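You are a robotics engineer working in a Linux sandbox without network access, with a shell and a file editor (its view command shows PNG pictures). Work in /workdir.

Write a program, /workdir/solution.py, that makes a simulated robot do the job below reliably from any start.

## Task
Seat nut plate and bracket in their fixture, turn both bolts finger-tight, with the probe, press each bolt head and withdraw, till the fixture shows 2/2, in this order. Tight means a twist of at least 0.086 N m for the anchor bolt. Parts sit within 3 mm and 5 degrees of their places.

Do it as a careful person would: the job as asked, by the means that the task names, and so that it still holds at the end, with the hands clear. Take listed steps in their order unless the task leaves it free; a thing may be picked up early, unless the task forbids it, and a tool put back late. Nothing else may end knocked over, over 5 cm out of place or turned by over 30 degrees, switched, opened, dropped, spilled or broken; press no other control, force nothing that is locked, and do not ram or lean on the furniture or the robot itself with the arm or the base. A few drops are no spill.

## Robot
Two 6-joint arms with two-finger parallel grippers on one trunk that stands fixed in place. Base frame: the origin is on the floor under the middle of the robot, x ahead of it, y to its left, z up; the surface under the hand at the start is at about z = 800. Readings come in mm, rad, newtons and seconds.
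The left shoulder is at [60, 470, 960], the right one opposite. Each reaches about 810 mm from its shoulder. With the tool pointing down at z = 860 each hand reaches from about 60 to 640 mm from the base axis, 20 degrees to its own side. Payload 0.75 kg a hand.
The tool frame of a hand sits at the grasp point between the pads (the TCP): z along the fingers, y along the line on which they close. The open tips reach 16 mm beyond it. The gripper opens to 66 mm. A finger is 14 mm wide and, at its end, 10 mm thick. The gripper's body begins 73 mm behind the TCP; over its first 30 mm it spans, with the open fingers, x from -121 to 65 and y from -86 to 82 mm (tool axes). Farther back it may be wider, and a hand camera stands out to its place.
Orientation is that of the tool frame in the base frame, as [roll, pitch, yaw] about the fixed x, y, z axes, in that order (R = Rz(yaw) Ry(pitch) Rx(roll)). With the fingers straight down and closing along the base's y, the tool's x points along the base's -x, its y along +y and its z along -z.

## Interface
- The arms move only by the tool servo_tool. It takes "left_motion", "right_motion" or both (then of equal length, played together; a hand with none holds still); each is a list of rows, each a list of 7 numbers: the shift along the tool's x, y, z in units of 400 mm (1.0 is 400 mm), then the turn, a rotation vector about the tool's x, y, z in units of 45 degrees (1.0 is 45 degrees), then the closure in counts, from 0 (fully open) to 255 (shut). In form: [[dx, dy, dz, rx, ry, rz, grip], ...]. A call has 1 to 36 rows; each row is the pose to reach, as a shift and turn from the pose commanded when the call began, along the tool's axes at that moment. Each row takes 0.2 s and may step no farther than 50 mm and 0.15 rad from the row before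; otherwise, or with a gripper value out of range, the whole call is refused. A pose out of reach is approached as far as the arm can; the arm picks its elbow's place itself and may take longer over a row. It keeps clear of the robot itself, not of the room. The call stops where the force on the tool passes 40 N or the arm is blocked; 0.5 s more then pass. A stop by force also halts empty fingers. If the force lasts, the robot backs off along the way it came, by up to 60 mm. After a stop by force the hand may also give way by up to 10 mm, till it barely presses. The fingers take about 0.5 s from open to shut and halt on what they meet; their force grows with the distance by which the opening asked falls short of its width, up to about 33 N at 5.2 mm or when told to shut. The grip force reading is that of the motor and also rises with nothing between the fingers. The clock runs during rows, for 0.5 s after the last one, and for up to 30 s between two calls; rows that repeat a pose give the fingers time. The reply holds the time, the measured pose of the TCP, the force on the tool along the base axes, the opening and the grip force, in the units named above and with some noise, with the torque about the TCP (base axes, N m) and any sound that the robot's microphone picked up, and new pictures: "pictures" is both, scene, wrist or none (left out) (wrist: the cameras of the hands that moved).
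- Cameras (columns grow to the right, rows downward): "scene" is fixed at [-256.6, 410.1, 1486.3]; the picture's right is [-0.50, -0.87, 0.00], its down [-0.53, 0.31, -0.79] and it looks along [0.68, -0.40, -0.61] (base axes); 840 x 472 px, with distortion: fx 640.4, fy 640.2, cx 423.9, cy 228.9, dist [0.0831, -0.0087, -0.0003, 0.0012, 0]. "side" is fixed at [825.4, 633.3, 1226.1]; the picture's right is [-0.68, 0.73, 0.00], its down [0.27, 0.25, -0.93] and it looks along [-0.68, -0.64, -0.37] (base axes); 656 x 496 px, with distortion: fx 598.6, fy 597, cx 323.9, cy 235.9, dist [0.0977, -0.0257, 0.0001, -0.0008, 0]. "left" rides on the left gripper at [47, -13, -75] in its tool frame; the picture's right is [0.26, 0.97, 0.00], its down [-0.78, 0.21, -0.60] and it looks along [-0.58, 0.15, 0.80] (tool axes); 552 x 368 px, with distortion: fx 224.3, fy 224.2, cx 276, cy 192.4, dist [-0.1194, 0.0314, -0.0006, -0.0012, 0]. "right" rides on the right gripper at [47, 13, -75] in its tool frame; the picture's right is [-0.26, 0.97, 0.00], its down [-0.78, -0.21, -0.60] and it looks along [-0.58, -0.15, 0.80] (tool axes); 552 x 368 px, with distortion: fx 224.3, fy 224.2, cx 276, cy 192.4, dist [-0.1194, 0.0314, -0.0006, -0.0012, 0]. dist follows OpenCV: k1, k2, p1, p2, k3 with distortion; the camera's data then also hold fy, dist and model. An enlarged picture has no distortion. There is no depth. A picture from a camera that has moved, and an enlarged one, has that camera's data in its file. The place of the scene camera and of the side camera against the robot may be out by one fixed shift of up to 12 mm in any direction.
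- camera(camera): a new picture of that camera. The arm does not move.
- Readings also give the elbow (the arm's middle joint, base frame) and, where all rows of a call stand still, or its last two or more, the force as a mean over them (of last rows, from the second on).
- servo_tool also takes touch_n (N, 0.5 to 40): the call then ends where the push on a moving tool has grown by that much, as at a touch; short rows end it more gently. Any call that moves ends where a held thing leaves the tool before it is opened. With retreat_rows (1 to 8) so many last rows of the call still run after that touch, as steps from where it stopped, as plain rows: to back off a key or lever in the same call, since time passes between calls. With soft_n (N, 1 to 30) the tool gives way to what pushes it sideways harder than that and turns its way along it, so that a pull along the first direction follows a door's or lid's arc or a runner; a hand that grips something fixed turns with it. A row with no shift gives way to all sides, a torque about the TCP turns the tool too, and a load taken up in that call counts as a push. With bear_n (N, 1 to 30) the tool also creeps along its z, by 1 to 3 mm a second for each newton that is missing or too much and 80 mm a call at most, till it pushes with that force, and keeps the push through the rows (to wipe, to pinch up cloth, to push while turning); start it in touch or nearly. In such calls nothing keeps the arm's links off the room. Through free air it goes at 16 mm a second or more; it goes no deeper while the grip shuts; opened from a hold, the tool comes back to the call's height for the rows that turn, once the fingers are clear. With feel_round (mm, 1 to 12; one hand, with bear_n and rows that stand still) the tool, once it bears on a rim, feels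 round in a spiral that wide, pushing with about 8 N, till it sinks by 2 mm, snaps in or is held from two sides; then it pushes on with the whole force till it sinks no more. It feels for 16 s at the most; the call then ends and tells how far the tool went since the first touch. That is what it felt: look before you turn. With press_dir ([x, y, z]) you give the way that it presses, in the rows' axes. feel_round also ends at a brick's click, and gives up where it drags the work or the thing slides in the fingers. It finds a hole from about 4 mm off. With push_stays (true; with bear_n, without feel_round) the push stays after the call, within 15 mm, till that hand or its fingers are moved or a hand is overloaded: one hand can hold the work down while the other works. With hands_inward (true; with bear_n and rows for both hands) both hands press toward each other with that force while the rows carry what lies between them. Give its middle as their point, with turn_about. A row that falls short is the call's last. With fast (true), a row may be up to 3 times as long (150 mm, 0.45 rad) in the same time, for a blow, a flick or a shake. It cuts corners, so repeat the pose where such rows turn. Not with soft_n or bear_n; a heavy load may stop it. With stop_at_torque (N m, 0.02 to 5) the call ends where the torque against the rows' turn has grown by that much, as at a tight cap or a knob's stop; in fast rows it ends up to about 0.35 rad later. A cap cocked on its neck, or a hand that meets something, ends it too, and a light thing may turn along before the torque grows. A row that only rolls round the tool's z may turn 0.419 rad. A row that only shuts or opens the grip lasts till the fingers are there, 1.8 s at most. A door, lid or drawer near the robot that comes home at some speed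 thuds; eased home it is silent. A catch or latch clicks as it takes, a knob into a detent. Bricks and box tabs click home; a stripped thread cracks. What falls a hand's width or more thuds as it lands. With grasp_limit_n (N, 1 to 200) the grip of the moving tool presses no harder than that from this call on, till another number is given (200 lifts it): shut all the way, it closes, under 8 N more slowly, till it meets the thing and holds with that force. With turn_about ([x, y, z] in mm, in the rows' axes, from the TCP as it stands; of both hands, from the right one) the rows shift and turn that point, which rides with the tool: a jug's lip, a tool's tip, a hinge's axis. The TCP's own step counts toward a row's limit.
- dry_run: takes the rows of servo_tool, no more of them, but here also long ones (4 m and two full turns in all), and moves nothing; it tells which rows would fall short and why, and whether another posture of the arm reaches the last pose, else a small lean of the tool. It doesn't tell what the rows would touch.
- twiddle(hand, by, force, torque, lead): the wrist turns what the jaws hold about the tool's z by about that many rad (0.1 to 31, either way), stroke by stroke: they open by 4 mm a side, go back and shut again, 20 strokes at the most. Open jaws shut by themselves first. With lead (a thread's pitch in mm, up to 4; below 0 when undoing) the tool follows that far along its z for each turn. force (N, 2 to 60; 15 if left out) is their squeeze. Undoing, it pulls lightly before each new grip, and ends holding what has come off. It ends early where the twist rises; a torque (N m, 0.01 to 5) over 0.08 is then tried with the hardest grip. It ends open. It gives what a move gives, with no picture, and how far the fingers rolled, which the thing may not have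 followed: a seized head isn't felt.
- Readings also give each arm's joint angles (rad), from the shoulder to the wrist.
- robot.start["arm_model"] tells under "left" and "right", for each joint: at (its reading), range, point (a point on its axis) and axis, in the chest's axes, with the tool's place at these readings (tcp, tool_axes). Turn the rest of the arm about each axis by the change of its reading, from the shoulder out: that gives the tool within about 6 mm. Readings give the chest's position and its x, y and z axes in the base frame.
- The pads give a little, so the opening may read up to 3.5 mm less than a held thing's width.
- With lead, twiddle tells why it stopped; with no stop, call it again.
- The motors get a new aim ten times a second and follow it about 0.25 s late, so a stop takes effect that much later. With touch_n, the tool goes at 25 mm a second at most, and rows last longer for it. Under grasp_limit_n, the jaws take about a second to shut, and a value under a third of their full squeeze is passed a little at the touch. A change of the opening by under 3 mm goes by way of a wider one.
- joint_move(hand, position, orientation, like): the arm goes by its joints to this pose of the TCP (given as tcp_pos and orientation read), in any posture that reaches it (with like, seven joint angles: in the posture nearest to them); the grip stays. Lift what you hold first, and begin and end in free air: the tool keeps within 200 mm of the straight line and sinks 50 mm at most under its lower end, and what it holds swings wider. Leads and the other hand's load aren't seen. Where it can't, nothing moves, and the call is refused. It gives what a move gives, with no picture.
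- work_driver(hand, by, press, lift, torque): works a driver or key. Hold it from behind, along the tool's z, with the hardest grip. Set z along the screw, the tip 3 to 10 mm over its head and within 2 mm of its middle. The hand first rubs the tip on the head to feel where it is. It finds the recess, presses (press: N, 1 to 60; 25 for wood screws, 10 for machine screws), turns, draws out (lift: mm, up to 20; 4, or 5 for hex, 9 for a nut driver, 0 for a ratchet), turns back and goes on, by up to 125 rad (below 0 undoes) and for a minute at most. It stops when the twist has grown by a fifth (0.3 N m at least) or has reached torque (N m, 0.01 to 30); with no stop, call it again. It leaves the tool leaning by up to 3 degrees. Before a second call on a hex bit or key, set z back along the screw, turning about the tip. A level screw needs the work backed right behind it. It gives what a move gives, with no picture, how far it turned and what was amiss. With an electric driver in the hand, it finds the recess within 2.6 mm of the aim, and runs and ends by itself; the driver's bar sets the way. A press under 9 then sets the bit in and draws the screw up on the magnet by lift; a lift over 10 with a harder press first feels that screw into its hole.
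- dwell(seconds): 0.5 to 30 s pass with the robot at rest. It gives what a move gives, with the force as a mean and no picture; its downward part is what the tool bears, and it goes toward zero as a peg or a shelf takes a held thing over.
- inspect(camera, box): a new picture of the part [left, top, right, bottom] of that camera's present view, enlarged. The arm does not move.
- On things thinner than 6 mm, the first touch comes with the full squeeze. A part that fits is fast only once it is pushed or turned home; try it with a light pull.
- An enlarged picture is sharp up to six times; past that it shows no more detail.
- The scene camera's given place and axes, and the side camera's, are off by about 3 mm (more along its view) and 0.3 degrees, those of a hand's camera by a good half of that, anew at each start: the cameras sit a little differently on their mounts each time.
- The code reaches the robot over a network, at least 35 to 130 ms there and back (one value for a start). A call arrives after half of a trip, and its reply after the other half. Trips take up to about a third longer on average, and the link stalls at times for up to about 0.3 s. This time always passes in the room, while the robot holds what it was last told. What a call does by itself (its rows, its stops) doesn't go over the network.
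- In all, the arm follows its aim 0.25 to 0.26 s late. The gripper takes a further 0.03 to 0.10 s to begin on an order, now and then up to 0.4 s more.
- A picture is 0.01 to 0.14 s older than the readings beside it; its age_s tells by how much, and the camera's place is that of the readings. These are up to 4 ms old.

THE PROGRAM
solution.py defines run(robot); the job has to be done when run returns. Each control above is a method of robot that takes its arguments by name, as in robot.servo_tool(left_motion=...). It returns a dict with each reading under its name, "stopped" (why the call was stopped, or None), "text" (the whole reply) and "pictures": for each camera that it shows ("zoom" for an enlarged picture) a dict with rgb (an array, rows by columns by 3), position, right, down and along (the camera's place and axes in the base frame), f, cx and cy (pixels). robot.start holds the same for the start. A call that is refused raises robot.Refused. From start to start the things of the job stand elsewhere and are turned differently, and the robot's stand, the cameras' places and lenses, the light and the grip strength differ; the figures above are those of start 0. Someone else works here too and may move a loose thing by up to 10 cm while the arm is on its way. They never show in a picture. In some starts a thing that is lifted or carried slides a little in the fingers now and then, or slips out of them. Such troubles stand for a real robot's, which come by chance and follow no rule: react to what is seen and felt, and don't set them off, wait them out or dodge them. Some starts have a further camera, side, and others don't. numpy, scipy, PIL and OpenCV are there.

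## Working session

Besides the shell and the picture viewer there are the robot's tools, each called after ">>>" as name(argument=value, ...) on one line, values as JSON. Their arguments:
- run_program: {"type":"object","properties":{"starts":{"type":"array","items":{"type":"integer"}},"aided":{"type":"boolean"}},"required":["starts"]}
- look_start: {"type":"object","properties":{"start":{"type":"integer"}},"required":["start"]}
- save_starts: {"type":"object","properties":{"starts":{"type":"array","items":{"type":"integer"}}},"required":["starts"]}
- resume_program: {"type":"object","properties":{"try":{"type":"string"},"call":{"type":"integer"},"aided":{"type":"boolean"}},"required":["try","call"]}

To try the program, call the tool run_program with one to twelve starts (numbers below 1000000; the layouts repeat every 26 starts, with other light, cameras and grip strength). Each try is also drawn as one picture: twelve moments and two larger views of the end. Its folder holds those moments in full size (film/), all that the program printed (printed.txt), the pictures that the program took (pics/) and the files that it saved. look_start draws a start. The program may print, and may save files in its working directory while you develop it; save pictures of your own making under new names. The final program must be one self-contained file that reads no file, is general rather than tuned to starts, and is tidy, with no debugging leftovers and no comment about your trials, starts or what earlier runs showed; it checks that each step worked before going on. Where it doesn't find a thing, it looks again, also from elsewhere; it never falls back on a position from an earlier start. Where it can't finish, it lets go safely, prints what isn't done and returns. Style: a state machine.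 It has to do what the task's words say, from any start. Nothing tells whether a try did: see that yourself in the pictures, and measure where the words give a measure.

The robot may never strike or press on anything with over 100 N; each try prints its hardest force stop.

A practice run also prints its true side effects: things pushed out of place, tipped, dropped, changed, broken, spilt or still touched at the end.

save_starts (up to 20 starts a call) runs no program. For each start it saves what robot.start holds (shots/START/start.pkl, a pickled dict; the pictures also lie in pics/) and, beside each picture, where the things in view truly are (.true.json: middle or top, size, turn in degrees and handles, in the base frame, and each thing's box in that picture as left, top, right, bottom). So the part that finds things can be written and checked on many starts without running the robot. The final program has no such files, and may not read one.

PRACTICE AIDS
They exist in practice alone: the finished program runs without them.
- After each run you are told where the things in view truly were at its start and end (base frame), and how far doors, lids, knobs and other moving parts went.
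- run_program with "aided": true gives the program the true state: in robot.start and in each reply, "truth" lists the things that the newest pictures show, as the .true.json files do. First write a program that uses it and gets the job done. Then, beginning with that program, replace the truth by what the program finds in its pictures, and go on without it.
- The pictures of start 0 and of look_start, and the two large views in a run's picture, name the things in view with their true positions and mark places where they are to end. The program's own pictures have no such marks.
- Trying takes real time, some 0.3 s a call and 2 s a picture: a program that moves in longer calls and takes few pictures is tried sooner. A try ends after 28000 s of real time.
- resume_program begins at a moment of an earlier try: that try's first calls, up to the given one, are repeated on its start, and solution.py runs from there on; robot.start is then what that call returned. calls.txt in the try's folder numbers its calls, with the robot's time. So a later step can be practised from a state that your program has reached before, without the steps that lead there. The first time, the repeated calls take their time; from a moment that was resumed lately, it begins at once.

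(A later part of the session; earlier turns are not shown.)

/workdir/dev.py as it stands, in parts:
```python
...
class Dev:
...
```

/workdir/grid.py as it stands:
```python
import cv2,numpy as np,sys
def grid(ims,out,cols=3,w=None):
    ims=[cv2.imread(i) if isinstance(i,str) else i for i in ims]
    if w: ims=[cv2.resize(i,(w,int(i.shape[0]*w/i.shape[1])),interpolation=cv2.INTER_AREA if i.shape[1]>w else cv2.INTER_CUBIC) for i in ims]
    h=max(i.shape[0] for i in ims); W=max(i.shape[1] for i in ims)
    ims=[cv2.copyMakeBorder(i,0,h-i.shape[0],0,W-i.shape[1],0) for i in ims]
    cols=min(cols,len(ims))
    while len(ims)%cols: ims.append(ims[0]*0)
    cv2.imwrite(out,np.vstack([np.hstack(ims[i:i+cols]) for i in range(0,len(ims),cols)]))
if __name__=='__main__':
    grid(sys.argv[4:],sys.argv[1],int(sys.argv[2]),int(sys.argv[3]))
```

```bash
cd /workdir; ls runs runs/*22; tail -n +2 runs/*22/printed.txt | cut -c1-400
```

```text
runs:
003_start0
004_start22

runs/004_start22:
calls.txt
film
film.png
log.pkl
pics
printed.txt
solution.py
go right t 2.4 cmd [ 300. -300. 1100.] err [ 4.6  1.8 -3.3] [ 0.1  0.2 -0.2] F [11.1, 9.0, 5.6] gap 66.2 None
go left t 3.8 cmd [ 300.  200. 1050.] err [-1.7 -0.4  6.4] [-0.3 -0.3 -0.1] F [0.7, -2.7, 6.0] gap 66.2 None
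t: 3.8
left_tcp_pos: [298.3, 199.6, 1056.4]
left_orientation: [-3.136, 0.005, 3.139]
left_force: [0.7, -2.7, 6.0]
left_moment: [0.21, 0.25, 0.05]
left_finger_gap: 66.2
left_grasp_force: 0.0
left_joint angles: [0.848, -0.002, 0.0, 1.587, 0.0, 1.55, 0.845]
left_elbow: [98.0, 424.4, 1259.2]
right_tcp_pos: [304.2, -299.2, 1096.4]
right_orientation: [3.14, -0.005, 3.138]
right_force: [10.4, 7.7, 4.6]
right_moment: [0.06, -0.3, -0.06]
right_finger_gap: 66.2
right_grasp_force: 0.1
right_joint angles: [0.607, -0.194, 0.0, 1.663, 0.005, 1.677, 0.611]
right_elbow: [58.5, -469.6, 1266.6]
left joints allow a turn about the tool's z of: [3.84, -2.094]
chest position: [-0.1, -0.2, 959.9]
chest axes: [[1.0, 0.0, 0.0], [0.0, 1.0, 0.0], [0.0, 0.0, 1.0]]
dict_keys(['stopped', 'text', 't', 'left_tcp_pos', 'left_orientation', 'left_force', 'left_moment', 'left_finger_gap', 'left_grasp_force', 'left_joint angles', 'left_elbow', 'right_tcp_pos', 'right_orientation', 'right_force', 'right_moment', 'right_finger_gap', 'right_grasp_force', 'right_joint angles', 'right_elbow', "left joints allow a turn about the tool's z of", 'chest position', 'chest axes
go left t 5.3 cmd [ 300.  170. 1000.] err [1.5 0.4 5. ] [-0.2 -0.3 -0.1] F [2.6, -1.7, 6.5] gap 66.2 None
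go left t 7.1 cmd [290. 140. 940.] err [ 2.9 -0.4  3.9] [-0.6 -0.5 -0. ] F [2.4, -2.4, 5.9] gap 66.2 None
go left t 9.2 cmd [ 290.  140. 1020.] err [ 0.6 -2.5 -5.5] [ 0.6  0.1 -0.1] F [5.7, -13.3, 0.2] gap 66.2 None
go left t 12.0 cmd [ 300.  200. 1020.] err [-0.4  2.   0.4] [-0.2 -0.1 -0.1] F [-9.7, 9.2, -6.2] gap 66.2 None
go left t 14.6 cmd [ 300.  200. 1020.] err [-0.7  1.   0.5] [-0.1 -0.1  0.1] F [-2.6, 2.6, -2.0] gap 66.2 None
go left t 16.3 cmd [ 330.  120. 1040.] err [-1.  -0.2  2.6] [-0.3 -0.2  0. ] F [-9.9, 14.9, -7.9] gap 66.2 None
go left t 20.3 cmd [ 330.   80. 1040.] err [1.1 1.5 0.7] [ 0.1 -0.  -0. ] F [-10.8, 18.3, -8.7] gap 66.2 None
go left t 23.2 cmd [ 330.   80. 1040.] err [0.6 0.8 0.7] [ 0.   0.1 -0.2] F [-4.6, 7.0, -2.3] gap 66.2 None
go left t 26.2 cmd [ 300.  140. 1040.] err [ 0.8 -2.8 -8.8] [ 1.2  0.6 -0.1] F [9.5, -15.8, 5.4] gap 66.2 None
go left t 28.3 cmd [280. 140. 900.] err [1.8 0.3 4.1] [-0.3 -0.4 -0.1] F [1.7, -2.3, 6.3] gap 66.2 None
go left t 29.9 cmd [280. 140. 960.] err [  0.4   2.6 -12.1] [ 1.5  0.8 -0.1] F [-0.1, 2.7, -8.0] gap 66.2 None
small left t 30.7 cmd [281. 140. 960.] err [ -0.2   1.9 -11.4] [ 1.4  0.7 -0.1] F [-0.5, 3.4, -7.8] gap 66.2 None
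small left t 31.4 cmd [282. 140. 960.] err [ -1.1   1.3 -10.8] [ 1.3  0.6 -0.1] F [-2.0, 3.4, -7.5] gap 66.2 None
small left t 32.2 cmd [283. 140. 960.] err [-1.8  1.4 -9.8] [ 1.3  0.6 -0.1] F [-3.1, 2.9, -7.8] gap 66.2 None
small left t 33.0 cmd [284. 140. 960.] err [-1.9  1.2 -8.9] [ 1.2  0.6 -0.1] F [-3.1, 2.1, -7.1] gap 66.2 None
small left t 33.8 cmd [283. 140. 960.] err [-0.7  1.1 -8.6] [ 1.2  0.6 -0.1] F [0.9, -1.0, -6.2] gap 66.2 None
small left t 34.6 cmd [282. 140. 960.] err [ 0.3  1.  -8.4] [ 1.2  0.6 -0.1] F [2.8, -2.6, -4.9] gap 66.2 None
small left t 35.4 cmd [281. 140. 960.] err [ 0.9  0.9 -8.2] [ 1.2  0.6 -0.2] F [5.7, -6.8, -1.8] gap 66.2 None
small left t 36.1 cmd [280. 140. 960.] err [ 1.5  0.7 -8.1] [ 1.2  0.5 -0.1] F [6.2, -6.6, -1.2] gap 66.2 None
small left t 36.9 cmd [279. 140. 960.] err [ 0.9 -0.2 -8.1] [ 1.2  0.5 -0.1] F [6.2, -6.4, -3.4] gap 66.2 None
small left t 37.7 cmd [278. 140. 960.] err [ 1.8 -0.2 -8. ] [ 1.1  0.5 -0.1] F [4.7, -6.2, -3.4] gap 66.2 None
small left t 38.5 cmd [277. 140. 960.] err [ 1.9 -0.7 -7.9] [ 1.1  0.5 -0.1] F [6.5, -8.2, -1.6] gap 66.2 None
small left t 39.2 cmd [276. 140. 960.] err [ 1.8 -1.  -7.3] [ 1.1  0.5 -0.1] F [9.0, -13.6, 0.8] gap 66.2 None
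small left t 40.0 cmd [277. 140. 960.] err [ 0.7 -0.9 -7.2] [ 1.1  0.5 -0.1] F [5.8, -7.9, -2.6] gap 66.2 None
small left t 40.8 cmd [278. 140. 960.] err [-0.3 -0.9 -7.1] [ 1.1  0.5 -0.1] F [5.7, -7.9, -1.6] gap 66.2 None
small left t 41.6 cmd [279. 140. 960.] err [-1.2 -0.8 -7. ] [ 1.1  0.5 -0.1] F [0.8, -2.0, -4.0] gap 66.2 None
small left t 42.4 cmd [280. 140. 960.] err [-2.1 -0.8 -6.8] [ 1.1  0.5 -0. ] F [1.3, -2.9, -3.0] gap 66.2 None
small left t 43.1 cmd [280. 141. 960.] err [-1.2 -1.2 -6.8] [ 1.1  0.5 -0.1] F [3.3, -5.7, -2.6] gap 66.2 None
small left t 43.9 cmd [280. 142. 960.] err [-1.  -1.8 -6.9] [ 1.1  0.5 -0.1] F [8.3, -13.3, 1.2] gap 66.2 None
small left t 44.7 cmd [280. 143. 960.] err [-0.3 -1.7 -6.7] [ 1.1  0.5 -0.1] F [7.1, -13.5, 0.1] gap 66.2 None
small left t 45.5 cmd [280. 144. 960.] err [-0.3 -2.5 -6.7] [ 1.1  0.5 -0.1] F [6.8, -13.4, -0.1] gap 66.2 None
small left t 46.2 cmd [280. 143. 960.] err [-0.4 -1.3 -6.8] [ 1.1  0.5 -0.1] F [7.3, -12.9, 1.1] gap 66.2 None
small left t 47.0 cmd [280. 142. 960.] err [-0.4 -0.2 -6.8] [ 1.1  0.5 -0.1] F [4.4, -8.2, 0.1] gap 66.2 None
small left t 47.8 cmd [280. 141. 960.] err [-0.4  0.8 -6.7] [ 1.1  0.5 -0.1] F [3.0, -4.8, -2.3] gap 66.2 None
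small left t 48.6 cmd [280. 140. 960.] err [-0.4  1.8 -6.5] [ 1.1  0.5 -0.1] F [-1.4, 2.5, -5.7] gap 66.2 None
small left t 49.4 cmd [280. 139. 960.] err [-0.4  2.5 -6.3] [ 1.   0.4 -0.2] F [-2.4, 5.1, -6.3] gap 66.2 None
small left t 50.1 cmd [280. 138. 960.] err [-0.3  2.9 -5.7] [ 1.   0.4 -0.2] F [-1.5, 5.0, -5.5] gap 66.2 None
small left t 50.9 cmd [280. 137. 960.] err [ 0.1  2.5 -4.2] [ 0.7  0.2 -0.1] F [-4.4, 7.6, -5.4] gap 66.2 None
small left t 51.7 cmd [280. 136. 960.] err [ 0.2  3.2 -3.7] [ 0.7  0.2 -0.1] F [-4.5, 8.0, -5.0] gap 66.2 None
small left t 52.5 cmd [280. 137. 960.] err [ 0.   2.  -3.6] [ 0.7  0.2 -0.1] F [-4.4, 7.0, -4.2] gap 66.2 None
small left t 53.3 cmd [280. 138. 960.] err [ 0.   0.9 -3.4] [ 0.7  0.2 -0.1] F [-0.1, -0.4, -1.5] gap 66.2 None
small left t 54.0 cmd [280. 139. 960.] err [ 0.1 -0.1 -3.4] [ 0.6  0.2 -0.1] F [1.6, -4.3, 0.0] gap 66.2 None
small left t 54.8 cmd [280. 140. 960.] err [ 0.1 -1.  -3.3] [ 0.6  0.2 -0.1] F [-0.1, -2.1, -1.5] gap 66.2 None
small left t 55.6 cmd [280. 140. 961.] err [ 0.9 -0.7 -4.2] [ 0.7  0.2 -0.1] F [1.0, -3.6, -2.6] gap 66.2 None
small left t 56.4 cmd [280. 140. 962.] err [ 0.6 -0.2 -5.1] [ 0.8  0.2 -0.1] F [2.2, -2.6, -3.8] gap 66.2 None
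small left t 57.2 cmd [280. 140. 963.] err [ 0.2  0.4 -6.1] [ 0.9  0.3 -0.1] F [0.0, -0.7, -4.7] gap 66.2 None
small left t 58.0 cmd [280. 140. 964.] err [ 0.2  0.4 -6.9] [ 0.9  0.3 -0.1] F [-0.3, -0.1, -5.7] gap 66.2 None
small left t 58.8 cmd [280. 140. 963.] err [ 0.3  0.4 -5.7] [ 0.9  0.3 -0.1] F [0.8, -0.6, -3.6] gap 66.2 None
small left t 59.5 cmd [280. 140. 962.] err [ 0.3  0.3 -4.6] [ 0.9  0.3 -0.1] F [1.7, -1.3, -2.8] gap 66.2 None
small left t 60.3 cmd [280. 140. 961.] err [ 0.3  0.2 -3.6] [ 0.9  0.3 -0.1] F [2.3, -1.3, -0.9] gap 66.2 None
small left t 61.1 cmd [280. 140. 960.] err [ 0.5 -0.1 -2.6] [ 0.7  0.2 -0.1] F [3.3, -3.1, 2.0] gap 66.2 None
small left t 61.9 cmd [280. 140. 959.] err [ 0.6 -0.7 -1.5] [ 0.6  0.1 -0.1] F [3.3, -5.1, 3.1] gap 66.2 None
small left t 62.7 cmd [280. 140. 958.] err [ 0.8 -0.4 -1.4] [ 0.6  0.1 -0.1] F [5.9, -7.9, 3.9] gap 66.2 None
small left t 63.4 cmd [280. 140. 957.] err [ 0.8 -0.4 -0.9] [ 0.5  0.1 -0.1] F [5.5, -7.8, 4.2] gap 66.2 None
small left t 64.2 cmd [280. 140. 956.] err [ 0.8 -0.5 -0.1] [ 0.5  0.1 -0.1] F [4.7, -7.8, 3.7] gap 66.2 None
small left t 65.0 cmd [280. 140. 957.] err [ 0.7 -0.3 -1.2] [ 0.5  0.1 -0.1] F [3.8, -6.7, 2.3] gap 66.2 None
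small left t 65.8 cmd [280. 140. 958.] err [ 0.7 -0.2 -2.3] [ 0.5  0.1 -0.1] F [3.2, -4.4, 1.0] gap 66.2 None
small left t 66.5 cmd [280. 140. 959.] err [ 0.6 -0.1 -3.3] [ 0.5  0.1 -0.1] F [1.2, -0.3, -2.4] gap 66.2 None
small left t 67.3 cmd [280. 140. 960.] err [ 0.4  0.2 -4. ] [ 0.7  0.2 -0.1] F [0.3, -0.2, -3.5] gap 66.2 None
```

```bash
cd /workdir; ls runs/004_start22/pics/*.png | xargs -n1 basename | tr '\n' ' '; P=runs/004_start22/pics; python3 grid.py v/a.png 3 552 $P/00[1-9]_*.png $P/01[0-2]_*.png;  python3 grid.py v/b.png 2 900 $P/02[12]_*.png; cat $P/021_zoom.json $P/022_zoom.json $P/001_left.json
```

```text
000_left.png 000_right.png 000_scene.png 000_side.png 003_left.png 004_zoom.png 007_zoom.png 008_zoom.png 010_zoom.png 011_zoom.png 013_zoom.png 014_zoom.png 017_zoom.png 018_zoom.png 020_zoom.png 021_zoom.png 023_zoom.png 024_zoom.png 027_zoom.png 028_zoom.png 030_zoom.png 031_zoom.png 034_zoom.png 035_zoom.png 037_zoom.png 038_zoom.png {"position": [286.7, 247.7, 1095.4], "right": [0.9663, 0.2574, 0.0009], "down": [0.2057, -0.7745, 0.5982], "along": [0.1546, -0.5778, -0.8014], "f": 401.9, "cx": 274.5, "cy": 386.2, "age_s": 0.134}cat: runs/004_start22/pics/022_zoom.json: No such file or directory
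cat: runs/004_start22/pics/001_left.json: No such file or directory
```

View /workdir/v/a.png

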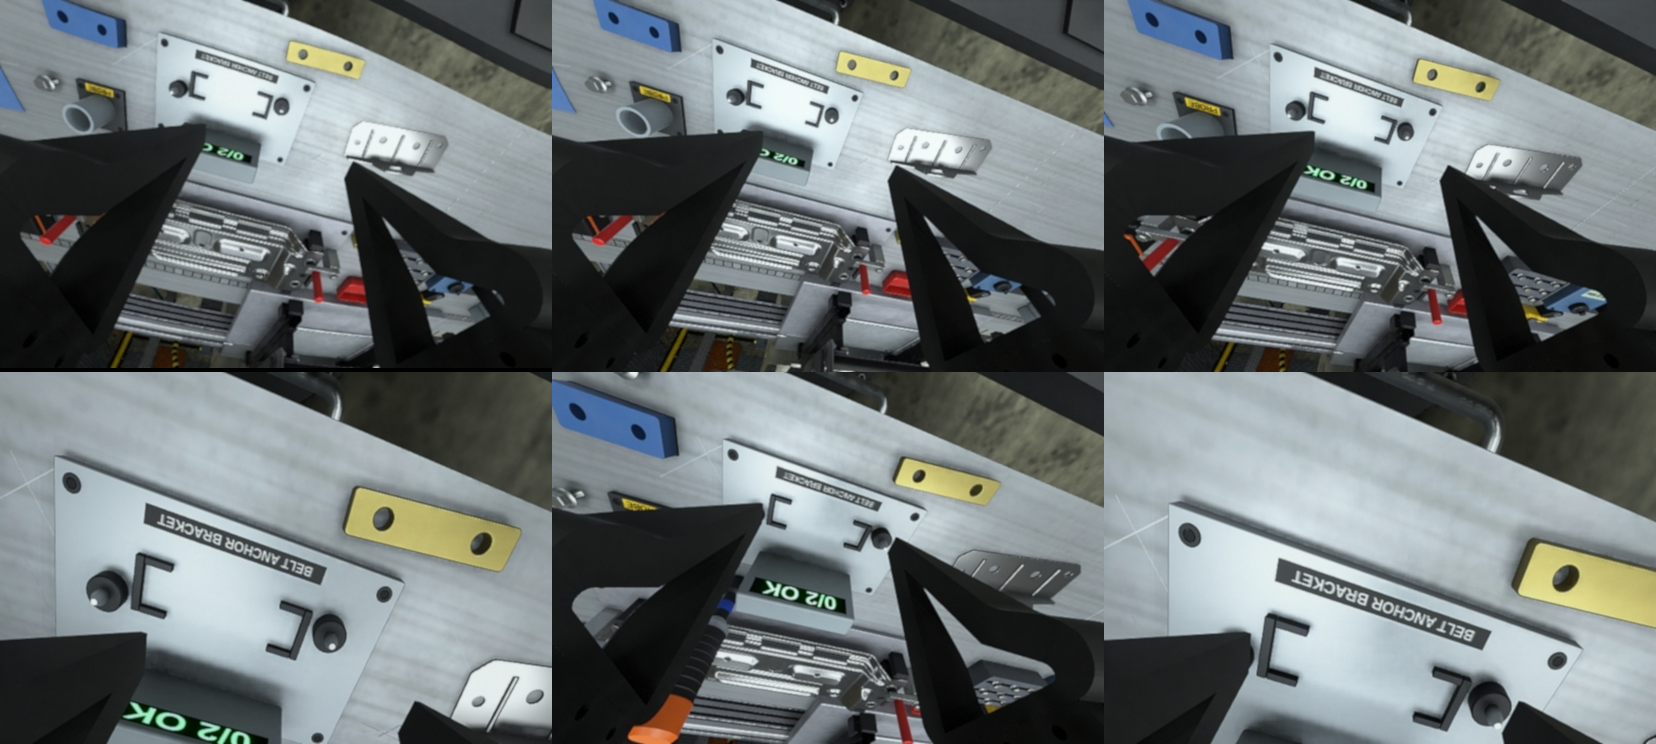

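View /workdir/v/b.png

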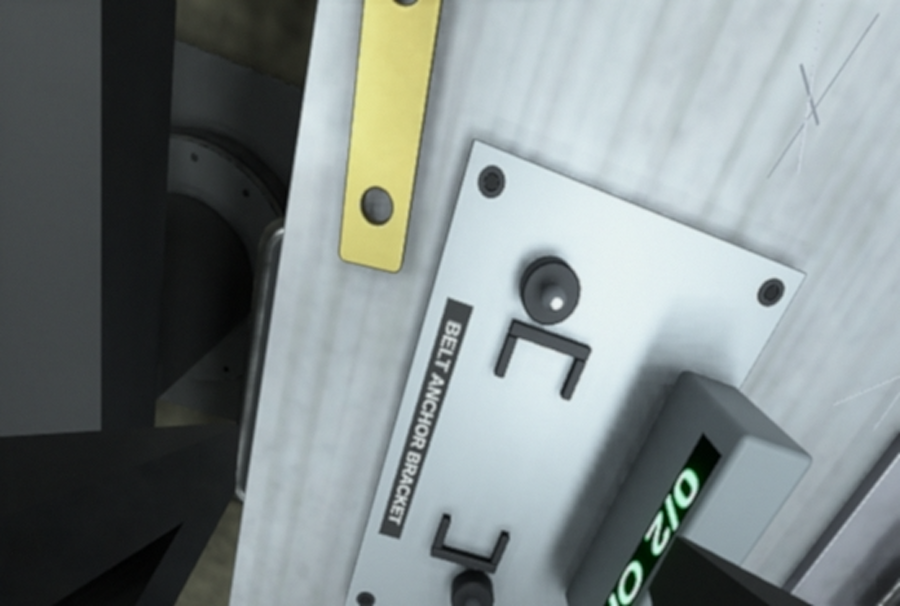

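```bash
cd /workdir; cat > m1.py <<'E'
import pickle,numpy as np,cv2
from scipy.optimize import least_squares
log=pickle.load(open('runs/004_start22/log.pkl','rb'))
Z=[l['reply']['pictures']['zoom'] for l in log if 'zoom' in l['reply'].get('pictures',{})]
print(len(Z),[(z['rgb'].shape,z['f']) for z in Z[:4]])
for i in (2,6,18,20):
    im=cv2.resize(Z[i]['rgb'][:,:,::-1],None,fx=1.7,fy=1.7,interpolation=cv2.INTER_CUBIC)
    cv2.imwrite(f'v/z{i}.png',im)
E
python3 m1.py; python3 grid.py v/a.png 2 938 v/z2.png v/z6.png v/z18.png v/z20.png
```

```text
21 [((372, 552, 3), 198.8), ((372, 552, 3), 198.8), ((372, 552, 3), 401.9), ((372, 552, 3), 198.8)]
```

View /workdir/v/a.png

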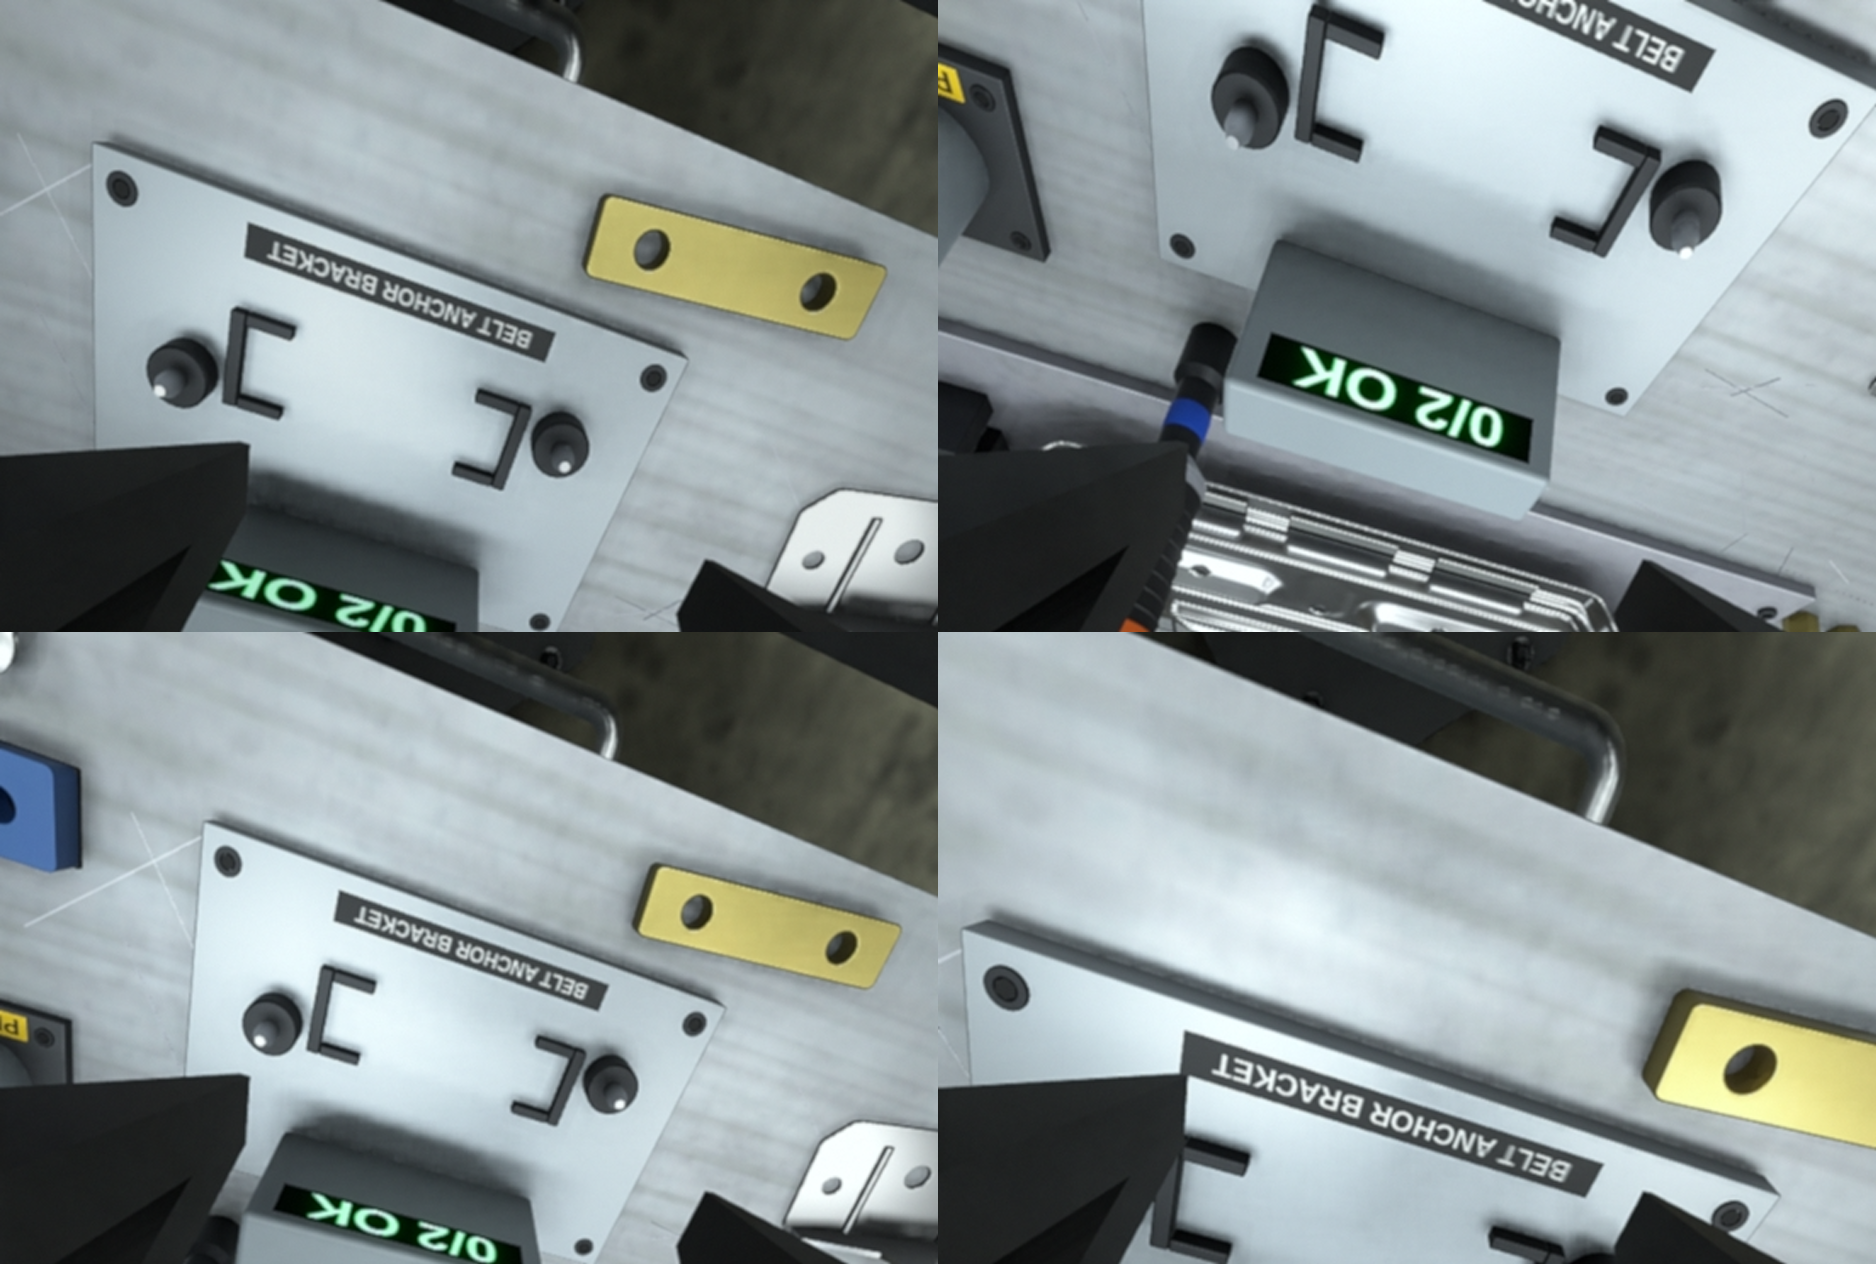

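```bash
cd /workdir; cat > prog.py <<'E'
import cv2
def run(robot):
    d=Dev(robot); s=robot.start
    T=s['truth']; T=T['things'] if isinstance(T,dict) else T
    items=[(x['name'],np.array(x['centre']),max(x['size'])*.62+3,x) for x in T if x['name'] in('nut plate','anchor bracket','anchor bolt','probe','bracket fixture','bolt block')]
    F=[i for i in items if i[0]=='bracket fixture'][0]
    items.append(('holder',F[1]+[42,-190,-20],55,F[3]))
    items.append(('nest',F[1]+[-20,55,-25],35,F[3]))
    for h in('left','right'): items.append((h,np.array(s[h+'_tcp_pos'])+[0,0,70],150,None))
    out=[]
    for cam in ('scene','side'):
        p=s['pictures'][cam]; H,W=p['rgb'].shape[:2]
        for n,c,r,x in items:
            q=np.array([p['right'],p['down'],p['along']])@(c-p['position'])
            u,v=cv2.projectPoints(q[None],np.zeros(3),np.zeros(3),np.array([[p['f'],0,p['cx']],[0,p['fy'],p['cy']],[0,0,1]]),p['dist'])[0].ravel()
            w=r*p['f']/q[2]
            if not(0<u<W and 0<v<H): continue
            z=robot.inspect(camera=cam,box=[int(max(0,u-w)),int(max(0,v-w)),int(min(W,u+w)),int(min(H,v+w))])['pictures']['zoom']
            out.append((n,cam,x,z))
    pickle.dump((out,{k:v for k,v in s.items() if k!='pictures'}),open('dims.pkl','wb'))
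E
cat dev.py prog.py > solution.py
```

```text
(no output)
```

>>> run_program(starts=[0,1,5,17,21,33], aided=true)

```text
start 0: the program ran to its end; ended at 2 s after 21 calls; force stops 0; side effects: none; picture: runs/005_start0/film.png
truly, at the start (base frame, mm): nut plate middle [358.0, 317.0, 807.0], turned -150.0 degrees; anchor bracket middle [468.0, 298.0, 819.0], turned -97.0 degrees; anchor bolt middle [328.0, -121.0, 813.0], turned -2.0 degrees; anchor bolt middle [259.0, 26.0, 811.0], turned 131.0 degrees; probe middle [456.0, 145.0, 890.0], turned -64.0 degrees; bracket fixture middle [358.0, 140.0, 844.0], turned -90.0 degrees; bolt block middle [305.0, -50.0, 811.0], turned -90.0 degrees; right nest clamp middle [605.0, -101.0, 882.0], turned to 0.0 degrees (shut 0.0, open 100.0); shop rag middle [373.0, -292.0, 801.0]; right bench drawer middle [390.0, 100.0, 677.0], slid to 0.0 (shut 0.0, open 330.0); left nest clamp middle [605.0, 381.0, 882.0], turned to 0.0 degrees (shut 0.0, open 100.0); seat pan middle [630.0, 140.0, 843.0], turned -90.0 degrees
truly, at the end (base frame, mm): nut plate middle [358.0, 317.0, 807.0], turned -150.0 degrees; anchor bracket middle [468.0, 298.0, 819.0], turned -97.0 degrees; anchor bolt middle [328.0, -121.0, 813.0], turned -2.0 degrees; anchor bolt middle [259.0, 26.0, 811.0], turned 131.0 degrees; probe middle [456.0, 145.0, 890.0], turned -64.0 degrees; bracket fixture middle [358.0, 140.0, 844.0], turned -90.0 degrees; bolt block middle [305.0, -50.0, 811.0], turned -90.0 degrees; right nest clamp middle [605.0, -101.0, 882.0], turned to 0.0 degrees (shut 0.0, open 100.0); shop rag middle [373.0, -292.0, 801.0]; right bench drawer middle [390.0, 100.0, 677.0], slid to 0.0 (shut 0.0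, open 330.0); left nest clamp middle [605.0, 381.0, 882.0], turned to 0.0 degrees (shut 0.0, open 100.0); seat pan middle [630.0, 140.0, 843.0], turned -90.0 degrees
truly, parts that move: right nest clamp turns from 0 (shut) to 100 (open) degrees: 0 at the start, 0 to 0 on the way, 0 at the end; right bench drawer slides from 0 (shut) to 330 (open) mm: 0 at the start, 0 to 0 on the way, 0 at the end; left nest clamp turns from 0 (shut) to 100 (open) degrees: 0 at the start, 0 to 0 on the way, 0 at the end

start 1: the program ran to its end; ended at 2 s after 22 calls; force stops 0; side effects: none; picture: runs/005_start1/film.png
truly, at the start (base frame, mm): nut plate middle [347.0, 129.0, 807.0], turned -143.0 degrees; anchor bracket middle [413.0, 261.0, 819.0], turned 145.0 degrees; anchor bolt middle [514.0, -76.0, 813.0], turned 123.0 degrees; anchor bolt middle [297.0, 2.0, 813.0], turned 58.0 degrees; probe middle [488.0, -250.0, 890.0], turned -152.0 degrees; bracket fixture middle [408.0, -10.0, 844.0], turned -90.0 degrees; bolt block middle [355.0, -200.0, 811.0], turned -90.0 degrees; left nest clamp middle [655.0, 231.0, 882.0], turned to 0.0 degrees (shut 0.0, open 100.0); alignment pin middle [595.0, 300.0, 827.0], turned -70.0 degrees; shop rag middle [423.0, -442.0, 801.0]; right nest clamp middle [655.0, -251.0, 882.0], turned to 0.0 degrees (shut 0.0, open 100.0); alignment pin middle [595.0, 335.0, 827.0], turned -90.0 degrees; right bench drawer middle [440.0, -50.0, 677.0], slid to 0.0 (shut 0.0, open 330.0); seat pan middle [679.0, -10.0, 843.0], turned -90.0 degrees; flange bolt middle [595.0, 415.0, 826.0], turned -44.0 degrees
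truly, at the end (base frame, mm): nut plate middle [347.0, 129.0, 807.0], turned -143.0 degrees; anchor bracket middle [413.0, 261.0, 819.0], turned 145.0 degrees; anchor bolt middle [514.0, -76.0, 813.0], turned 123.0 degrees; anchor bolt middle [297.0, 2.0, 813.0], turned 58.0 degrees; probe middle [488.0, -250.0, 890.0], turned -152.0 degrees; bracket fixture middle [408.0, -10.0, 844.0], turned -90.0 degrees; bolt block middle [355.0, -200.0, 811.0], turned -90.0 degrees; left nest clamp middle [655.0, 231.0, 882.0], turned to 0.0 degrees (shut 0.0, open 100.0); alignment pin middle [595.0, 300.0, 827.0], turned -70.0 degrees; shop rag middle [423.0, -442.0, 801.0]; right nest clamp middle [655.0, -251.0, 882.0], turned to 0.0 degrees (shut 0.0, open 100.0); alignment pin middle [595.0, 335.0, 827.0], turned -90.0 degrees; right bench drawer middle [440.0, -50.0, 677.0], slid to 0.0 (shut 0.0, open 330.0); seat pan middle [679.0, -10.0, 843.0], turned -90.0 degrees; flange bolt middle [595.0, 415.0, 826.0], turned -44.0 degrees
truly, parts that move: left nest clamp turns from 0 (shut) to 100 (open) degrees: 0 at the start, 0 to 0 on the way, 0 at the end; right nest clamp turns from 0 (shut) to 100 (open) degrees: 0 at the start, 0 to 0 on the way, 0 at the end; right bench drawer slides from 0 (shut) to 330 (open) mm: 0 at the start, 0 to 0 on the way, 0 at the end

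start 5: the program ran to its end; ended at 2 s after 22 calls; force stops 0; side effects: none; picture: runs/005_start5/film.png
truly, at the start (base frame, mm): nut plate middle [281.0, 253.0, 807.0], turned 145.0 degrees; anchor bracket middle [403.0, 257.0, 819.0], turned -110.0 degrees; anchor bolt middle [363.0, -206.0, 813.0], turned -82.0 degrees; anchor bolt middle [298.0, -229.0, 813.0], turned -167.0 degrees; probe middle [273.0, 60.0, 890.0], turned -43.0 degrees; bracket fixture middle [358.0, 40.0, 844.0], turned -90.0 degrees; bolt block middle [305.0, -150.0, 811.0], turned -90.0 degrees; right nest clamp middle [605.0, -201.0, 882.0], turned to 0.0 degrees (shut 0.0, open 100.0); left nest clamp middle [605.0, 281.0, 882.0], turned to 0.0 degrees (shut 0.0, open 100.0); alignment pin middle [545.0, 350.0, 827.0], turned -70.0 degrees; shop rag middle [373.0, -392.0, 801.0]; right bench drawer middle [390.0, 0.0, 677.0], slid to 0.0 (shut 0.0, open 330.0); alignment pin middle [545.0, 385.0, 827.0], turned -90.0 degrees
truly, at the end (base frame, mm): nut plate middle [281.0, 253.0, 807.0], turned 145.0 degrees; anchor bracket middle [403.0, 257.0, 819.0], turned -110.0 degrees; anchor bolt middle [363.0, -206.0, 813.0], turned -82.0 degrees; anchor bolt middle [298.0, -229.0, 813.0], turned -167.0 degrees; probe middle [273.0, 60.0, 890.0], turned -43.0 degrees; bracket fixture middle [358.0, 40.0, 844.0], turned -90.0 degrees; bolt block middle [305.0, -150.0, 811.0], turned -90.0 degrees; right nest clamp middle [605.0, -201.0, 882.0], turned to 0.0 degrees (shut 0.0, open 100.0); left nest clamp middle [605.0, 281.0, 882.0], turned to 0.0 degrees (shut 0.0, open 100.0); alignment pin middle [545.0, 350.0, 827.0], turned -70.0 degrees; shop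 rag middle [373.0, -392.0, 801.0]; right bench drawer middle [390.0, 0.0, 677.0], slid to 0.0 (shut 0.0, open 330.0); alignment pin middle [545.0, 385.0, 827.0], turned -90.0 degrees
truly, parts that move: right nest clamp turns from 0 (shut) to 100 (open) degrees: 0 at the start, 0 to 0 on the way, 0 at the end; left nest clamp turns from 0 (shut) to 100 (open) degrees: 0 at the start, 0 to 0 on the way, 0 at the end; right bench drawer slides from 0 (shut) to 330 (open) mm: 0 at the start, 0 to 0 on the way, 0 at the end

start 17: the program ran to its end; ended at 2 s after 22 calls; force stops 0; side effects: none; picture: runs/005_start17/film.png
truly, at the start (base frame, mm): nut plate middle [412.0, 238.0, 807.0], turned 52.0 degrees; anchor bracket middle [537.0, 215.0, 819.0], turned -80.0 degrees; anchor bolt middle [446.0, -197.0, 813.0], turned 21.0 degrees; anchor bolt middle [422.0, 52.0, 813.0], turned 50.0 degrees; probe middle [517.0, -156.0, 876.0], turned 92.0 degrees; bracket fixture middle [458.0, -60.0, 844.0], turned -90.0 degrees; bolt block middle [405.0, -250.0, 811.0], turned -90.0 degrees; alignment pin middle [645.0, 250.0, 827.0], turned -70.0 degrees; right bench drawer middle [490.0, -100.0, 677.0], slid to 0.0 (shut 0.0, open 330.0); left nest clamp middle [705.0, 181.0, 882.0], turned to 0.0 degrees (shut 0.0, open 100.0); alignment pin middle [645.0, 285.0, 827.0], turned -90.0 degrees; right nest clamp middle [705.0, -301.0, 882.0], turned to 0.0 degrees (shut 0.0, open 100.0); shop rag middle [473.0, -492.0, 801.0]; flange bolt middle [645.0, 365.0, 826.0], turned -44.0 degrees
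truly, at the end (base frame, mm): nut plate middle [412.0, 238.0, 807.0], turned 52.0 degrees; anchor bracket middle [537.0, 215.0, 819.0], turned -80.0 degrees; anchor bolt middle [446.0, -197.0, 813.0], turned 21.0 degrees; anchor bolt middle [422.0, 52.0, 813.0], turned 50.0 degrees; probe middle [517.0, -156.0, 876.0], turned 92.0 degrees; bracket fixture middle [458.0, -60.0, 844.0], turned -90.0 degrees; bolt block middle [405.0, -250.0, 811.0], turned -90.0 degrees; alignment pin middle [645.0, 250.0, 827.0], turned -70.0 degrees; right bench drawer middle [490.0, -100.0, 677.0], slid to 0.0 (shut 0.0, open 330.0); left nest clamp middle [705.0, 181.0, 882.0], turned to 0.0 degrees (shut 0.0, open 100.0); alignment pin middle [645.0, 285.0, 827.0], turned -90.0 degrees; right nest clamp middle [705.0, -301.0, 882.0], turned to 0.0 degrees (shut 0.0, open 100.0); shop rag middle [473.0, -492.0, 801.0]; flange bolt middle [645.0, 365.0, 826.0], turned -44.0 degrees
truly, parts that move: right bench drawer slides from 0 (shut) to 330 (open) mm: 0 at the start, 0 to 0 on the way, 0 at the end; left nest clamp turns from 0 (shut) to 100 (open) degrees: 0 at the start, 0 to 0 on the way, 0 at the end; right nest clamp turns from 0 (shut) to 100 (open) degrees: 0 at the start, 0 to 0 on the way, 0 at the end

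start 21: the program ran to its end; ended at 3 s after 22 calls; force stops 0; side effects: none; picture: runs/005_start21/film.png
truly, at the start (base frame, mm): nut plate middle [292.0, 252.0, 807.0], turned 35.0 degrees; anchor bracket middle [354.0, 353.0, 819.0], turned -11.0 degrees; anchor bolt middle [471.0, 116.0, 813.0], turned 3.0 degrees; anchor bolt middle [376.0, -180.0, 813.0], turned 150.0 degrees; probe middle [290.0, -182.0, 890.0], turned 22.0 degrees; bracket fixture middle [358.0, 90.0, 844.0], turned -90.0 degrees; bolt block middle [305.0, -100.0, 811.0], turned -90.0 degrees; shop rag middle [373.0, -342.0, 801.0]; right nest clamp middle [605.0, -151.0, 882.0], turned to 0.0 degrees (shut 0.0, open 100.0); right bench drawer middle [390.0, 50.0, 677.0], slid to 0.0 (shut 0.0, open 330.0)
truly, at the end (base frame, mm): nut plate middle [292.0, 252.0, 807.0], turned 35.0 degrees; anchor bracket middle [354.0, 353.0, 819.0], turned -11.0 degrees; anchor bolt middle [471.0, 116.0, 813.0], turned 3.0 degrees; anchor bolt middle [376.0, -180.0, 813.0], turned 150.0 degrees; probe middle [290.0, -182.0, 890.0], turned 22.0 degrees; bracket fixture middle [358.0, 90.0, 844.0], turned -90.0 degrees; bolt block middle [305.0, -100.0, 811.0], turned -90.0 degrees; shop rag middle [373.0, -342.0, 801.0]; right nest clamp middle [605.0, -151.0, 882.0], turned to 0.0 degrees (shut 0.0, open 100.0); right bench drawer middle [390.0, 50.0, 677.0], slid to 0.0 (shut 0.0, open 330.0)
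truly, parts that move: right nest clamp turns from 0 (shut) to 100 (open) degrees: 0 at the start, 0 to 0 on the way, 0 at the end; right bench drawer slides from 0 (shut) to 330 (open) mm: 0 at the start, 0 to 0 on the way, 0 at the end

start 33: the program ran to its end; ended at 3 s after 22 calls; force stops 0; side effects: none; picture: runs/005_start33/film.png
truly, at the start (base frame, mm): nut plate middle [290.0, 150.0, 807.0], turned -119.0 degrees; anchor bracket middle [425.0, 176.0, 819.0], turned -80.0 degrees; anchor bolt middle [460.0, -270.0, 813.0], turned -118.0 degrees; anchor bolt middle [470.0, -161.0, 813.0], turned 127.0 degrees; probe middle [474.0, -98.0, 890.0], turned 59.0 degrees; bracket fixture middle [357.0, -60.0, 844.0], turned -90.0 degrees; bolt block middle [305.0, -250.0, 811.0], turned -90.0 degrees; right nest clamp middle [605.0, -301.0, 882.0], turned to 0.0 degrees (shut 0.0, open 100.0); left nest clamp middle [605.0, 181.0, 882.0], turned to 0.0 degrees (shut 0.0, open 100.0); right bench drawer middle [390.0, -100.0, 677.0], slid to 0.0 (shut 0.0, open 330.0); seat pan middle [629.0, -60.0, 843.0], turned -90.0 degrees; shop rag middle [373.0, -492.0, 801.0]; alignment pin middle [545.0, 250.0, 827.0], turned -70.0 degrees; alignment pin middle [545.0, 285.0, 827.0], turned -90.0 degrees
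truly, at the end (base frame, mm): nut plate middle [290.0, 150.0, 807.0], turned -119.0 degrees; anchor bracket middle [425.0, 176.0, 819.0], turned -80.0 degrees; anchor bolt middle [460.0, -270.0, 813.0], turned -118.0 degrees; anchor bolt middle [470.0, -161.0, 813.0], turned 127.0 degrees; probe middle [474.0, -98.0, 890.0], turned 59.0 degrees; bracket fixture middle [357.0, -60.0, 844.0], turned -90.0 degrees; bolt block middle [305.0, -250.0, 811.0], turned -90.0 degrees; right nest clamp middle [605.0, -301.0, 882.0], turned to 0.0 degrees (shut 0.0, open 100.0); left nest clamp middle [605.0, 181.0, 882.0], turned to 0.0 degrees (shut 0.0, open 100.0); right bench drawer middle [390.0, -100.0, 677.0], slid to 0.0 (shut 0.0, open 330.0); seat pan middle [629.0, -60.0, 843.0], turned -90.0 degrees; shop rag middle [373.0, -492.0, 801.0]; alignment pin middle [545.0, 250.0, 827.0], turned -70.0 degrees; alignment pin middle [545.0, 285.0, 827.0], turned -90.0 degrees
truly, parts that move: right nest clamp turns from 0 (shut) to 100 (open) degrees: 0 at the start, 0 to 0 on the way, 0 at the end; left nest clamp turns from 0 (shut) to 100 (open) degrees: 0 at the start, 0 to 0 on the way, 0 at the end; right bench drawer slides from 0 (shut) to 330 (open) mm: 0 at the start, 0 to 0 on the way, 0 at the end
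```

```bash
cd /workdir; ls runs; ls -la --time-style=full-iso runs/*/dims.pkl
```

```text
003_start0
004_start22
005_start0
005_start1
005_start17
005_start21
005_start33
005_start5
-rw-r--r-- 1 agent agent 23059638 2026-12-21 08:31:10.089697930 +0000 runs/005_start0/dims.pkl
-rw-r--r-- 1 agent agent 24048322 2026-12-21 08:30:46.612799224 +0000 runs/005_start1/dims.pkl
-rw-r--r-- 1 agent agent 24048198 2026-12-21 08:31:12.413697930 +0000 runs/005_start17/dims.pkl
-rw-r--r-- 1 agent agent 24047594 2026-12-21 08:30:50.925697930 +0000 runs/005_start21/dims.pkl
-rw-r--r-- 1 agent agent 24048203 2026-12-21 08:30:48.873697930 +0000 runs/005_start33/dims.pkl
-rw-r--r-- 1 agent agent 24048073 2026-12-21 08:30:53.021697930 +0000 runs/005_start5/dims.pkl
```

```bash
cd /workdir; df -h . | tail -1; cat > dimview.py <<'E'
import pickle,glob,sys,cv2,numpy as np
from grid import grid
def load(names):
    out=[]
    for f in sorted(glob.glob('runs/005_*/dims.pkl')):
        L,s=pickle.load(open(f,'rb'))
        out+=[(n,c,x,z,s) for n,c,x,z in L if n in names]
    return out
if __name__=='__main__':
    L=load(sys.argv[1].split(','))
    idx=[int(i) for i in sys.argv[4:]] or range(len(L))
    ims=[]
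    for i in idx:
        im=L[i][3]['rgb'][:,:,::-1].copy(); cv2.putText(im,str(i),(5,40),0,1.4,(0,0,255),3); ims.append(im)
    grid(ims,'v/a.png',int(sys.argv[2]),int(sys.argv[3]))
E
python3 dimview.py "anchor bracket" 4 450; cp v/a.png v/b.png;  python3 dimview.py left,right 5 360
```

```text
/dev/vda        252G  1.9G   80G   3% /
```

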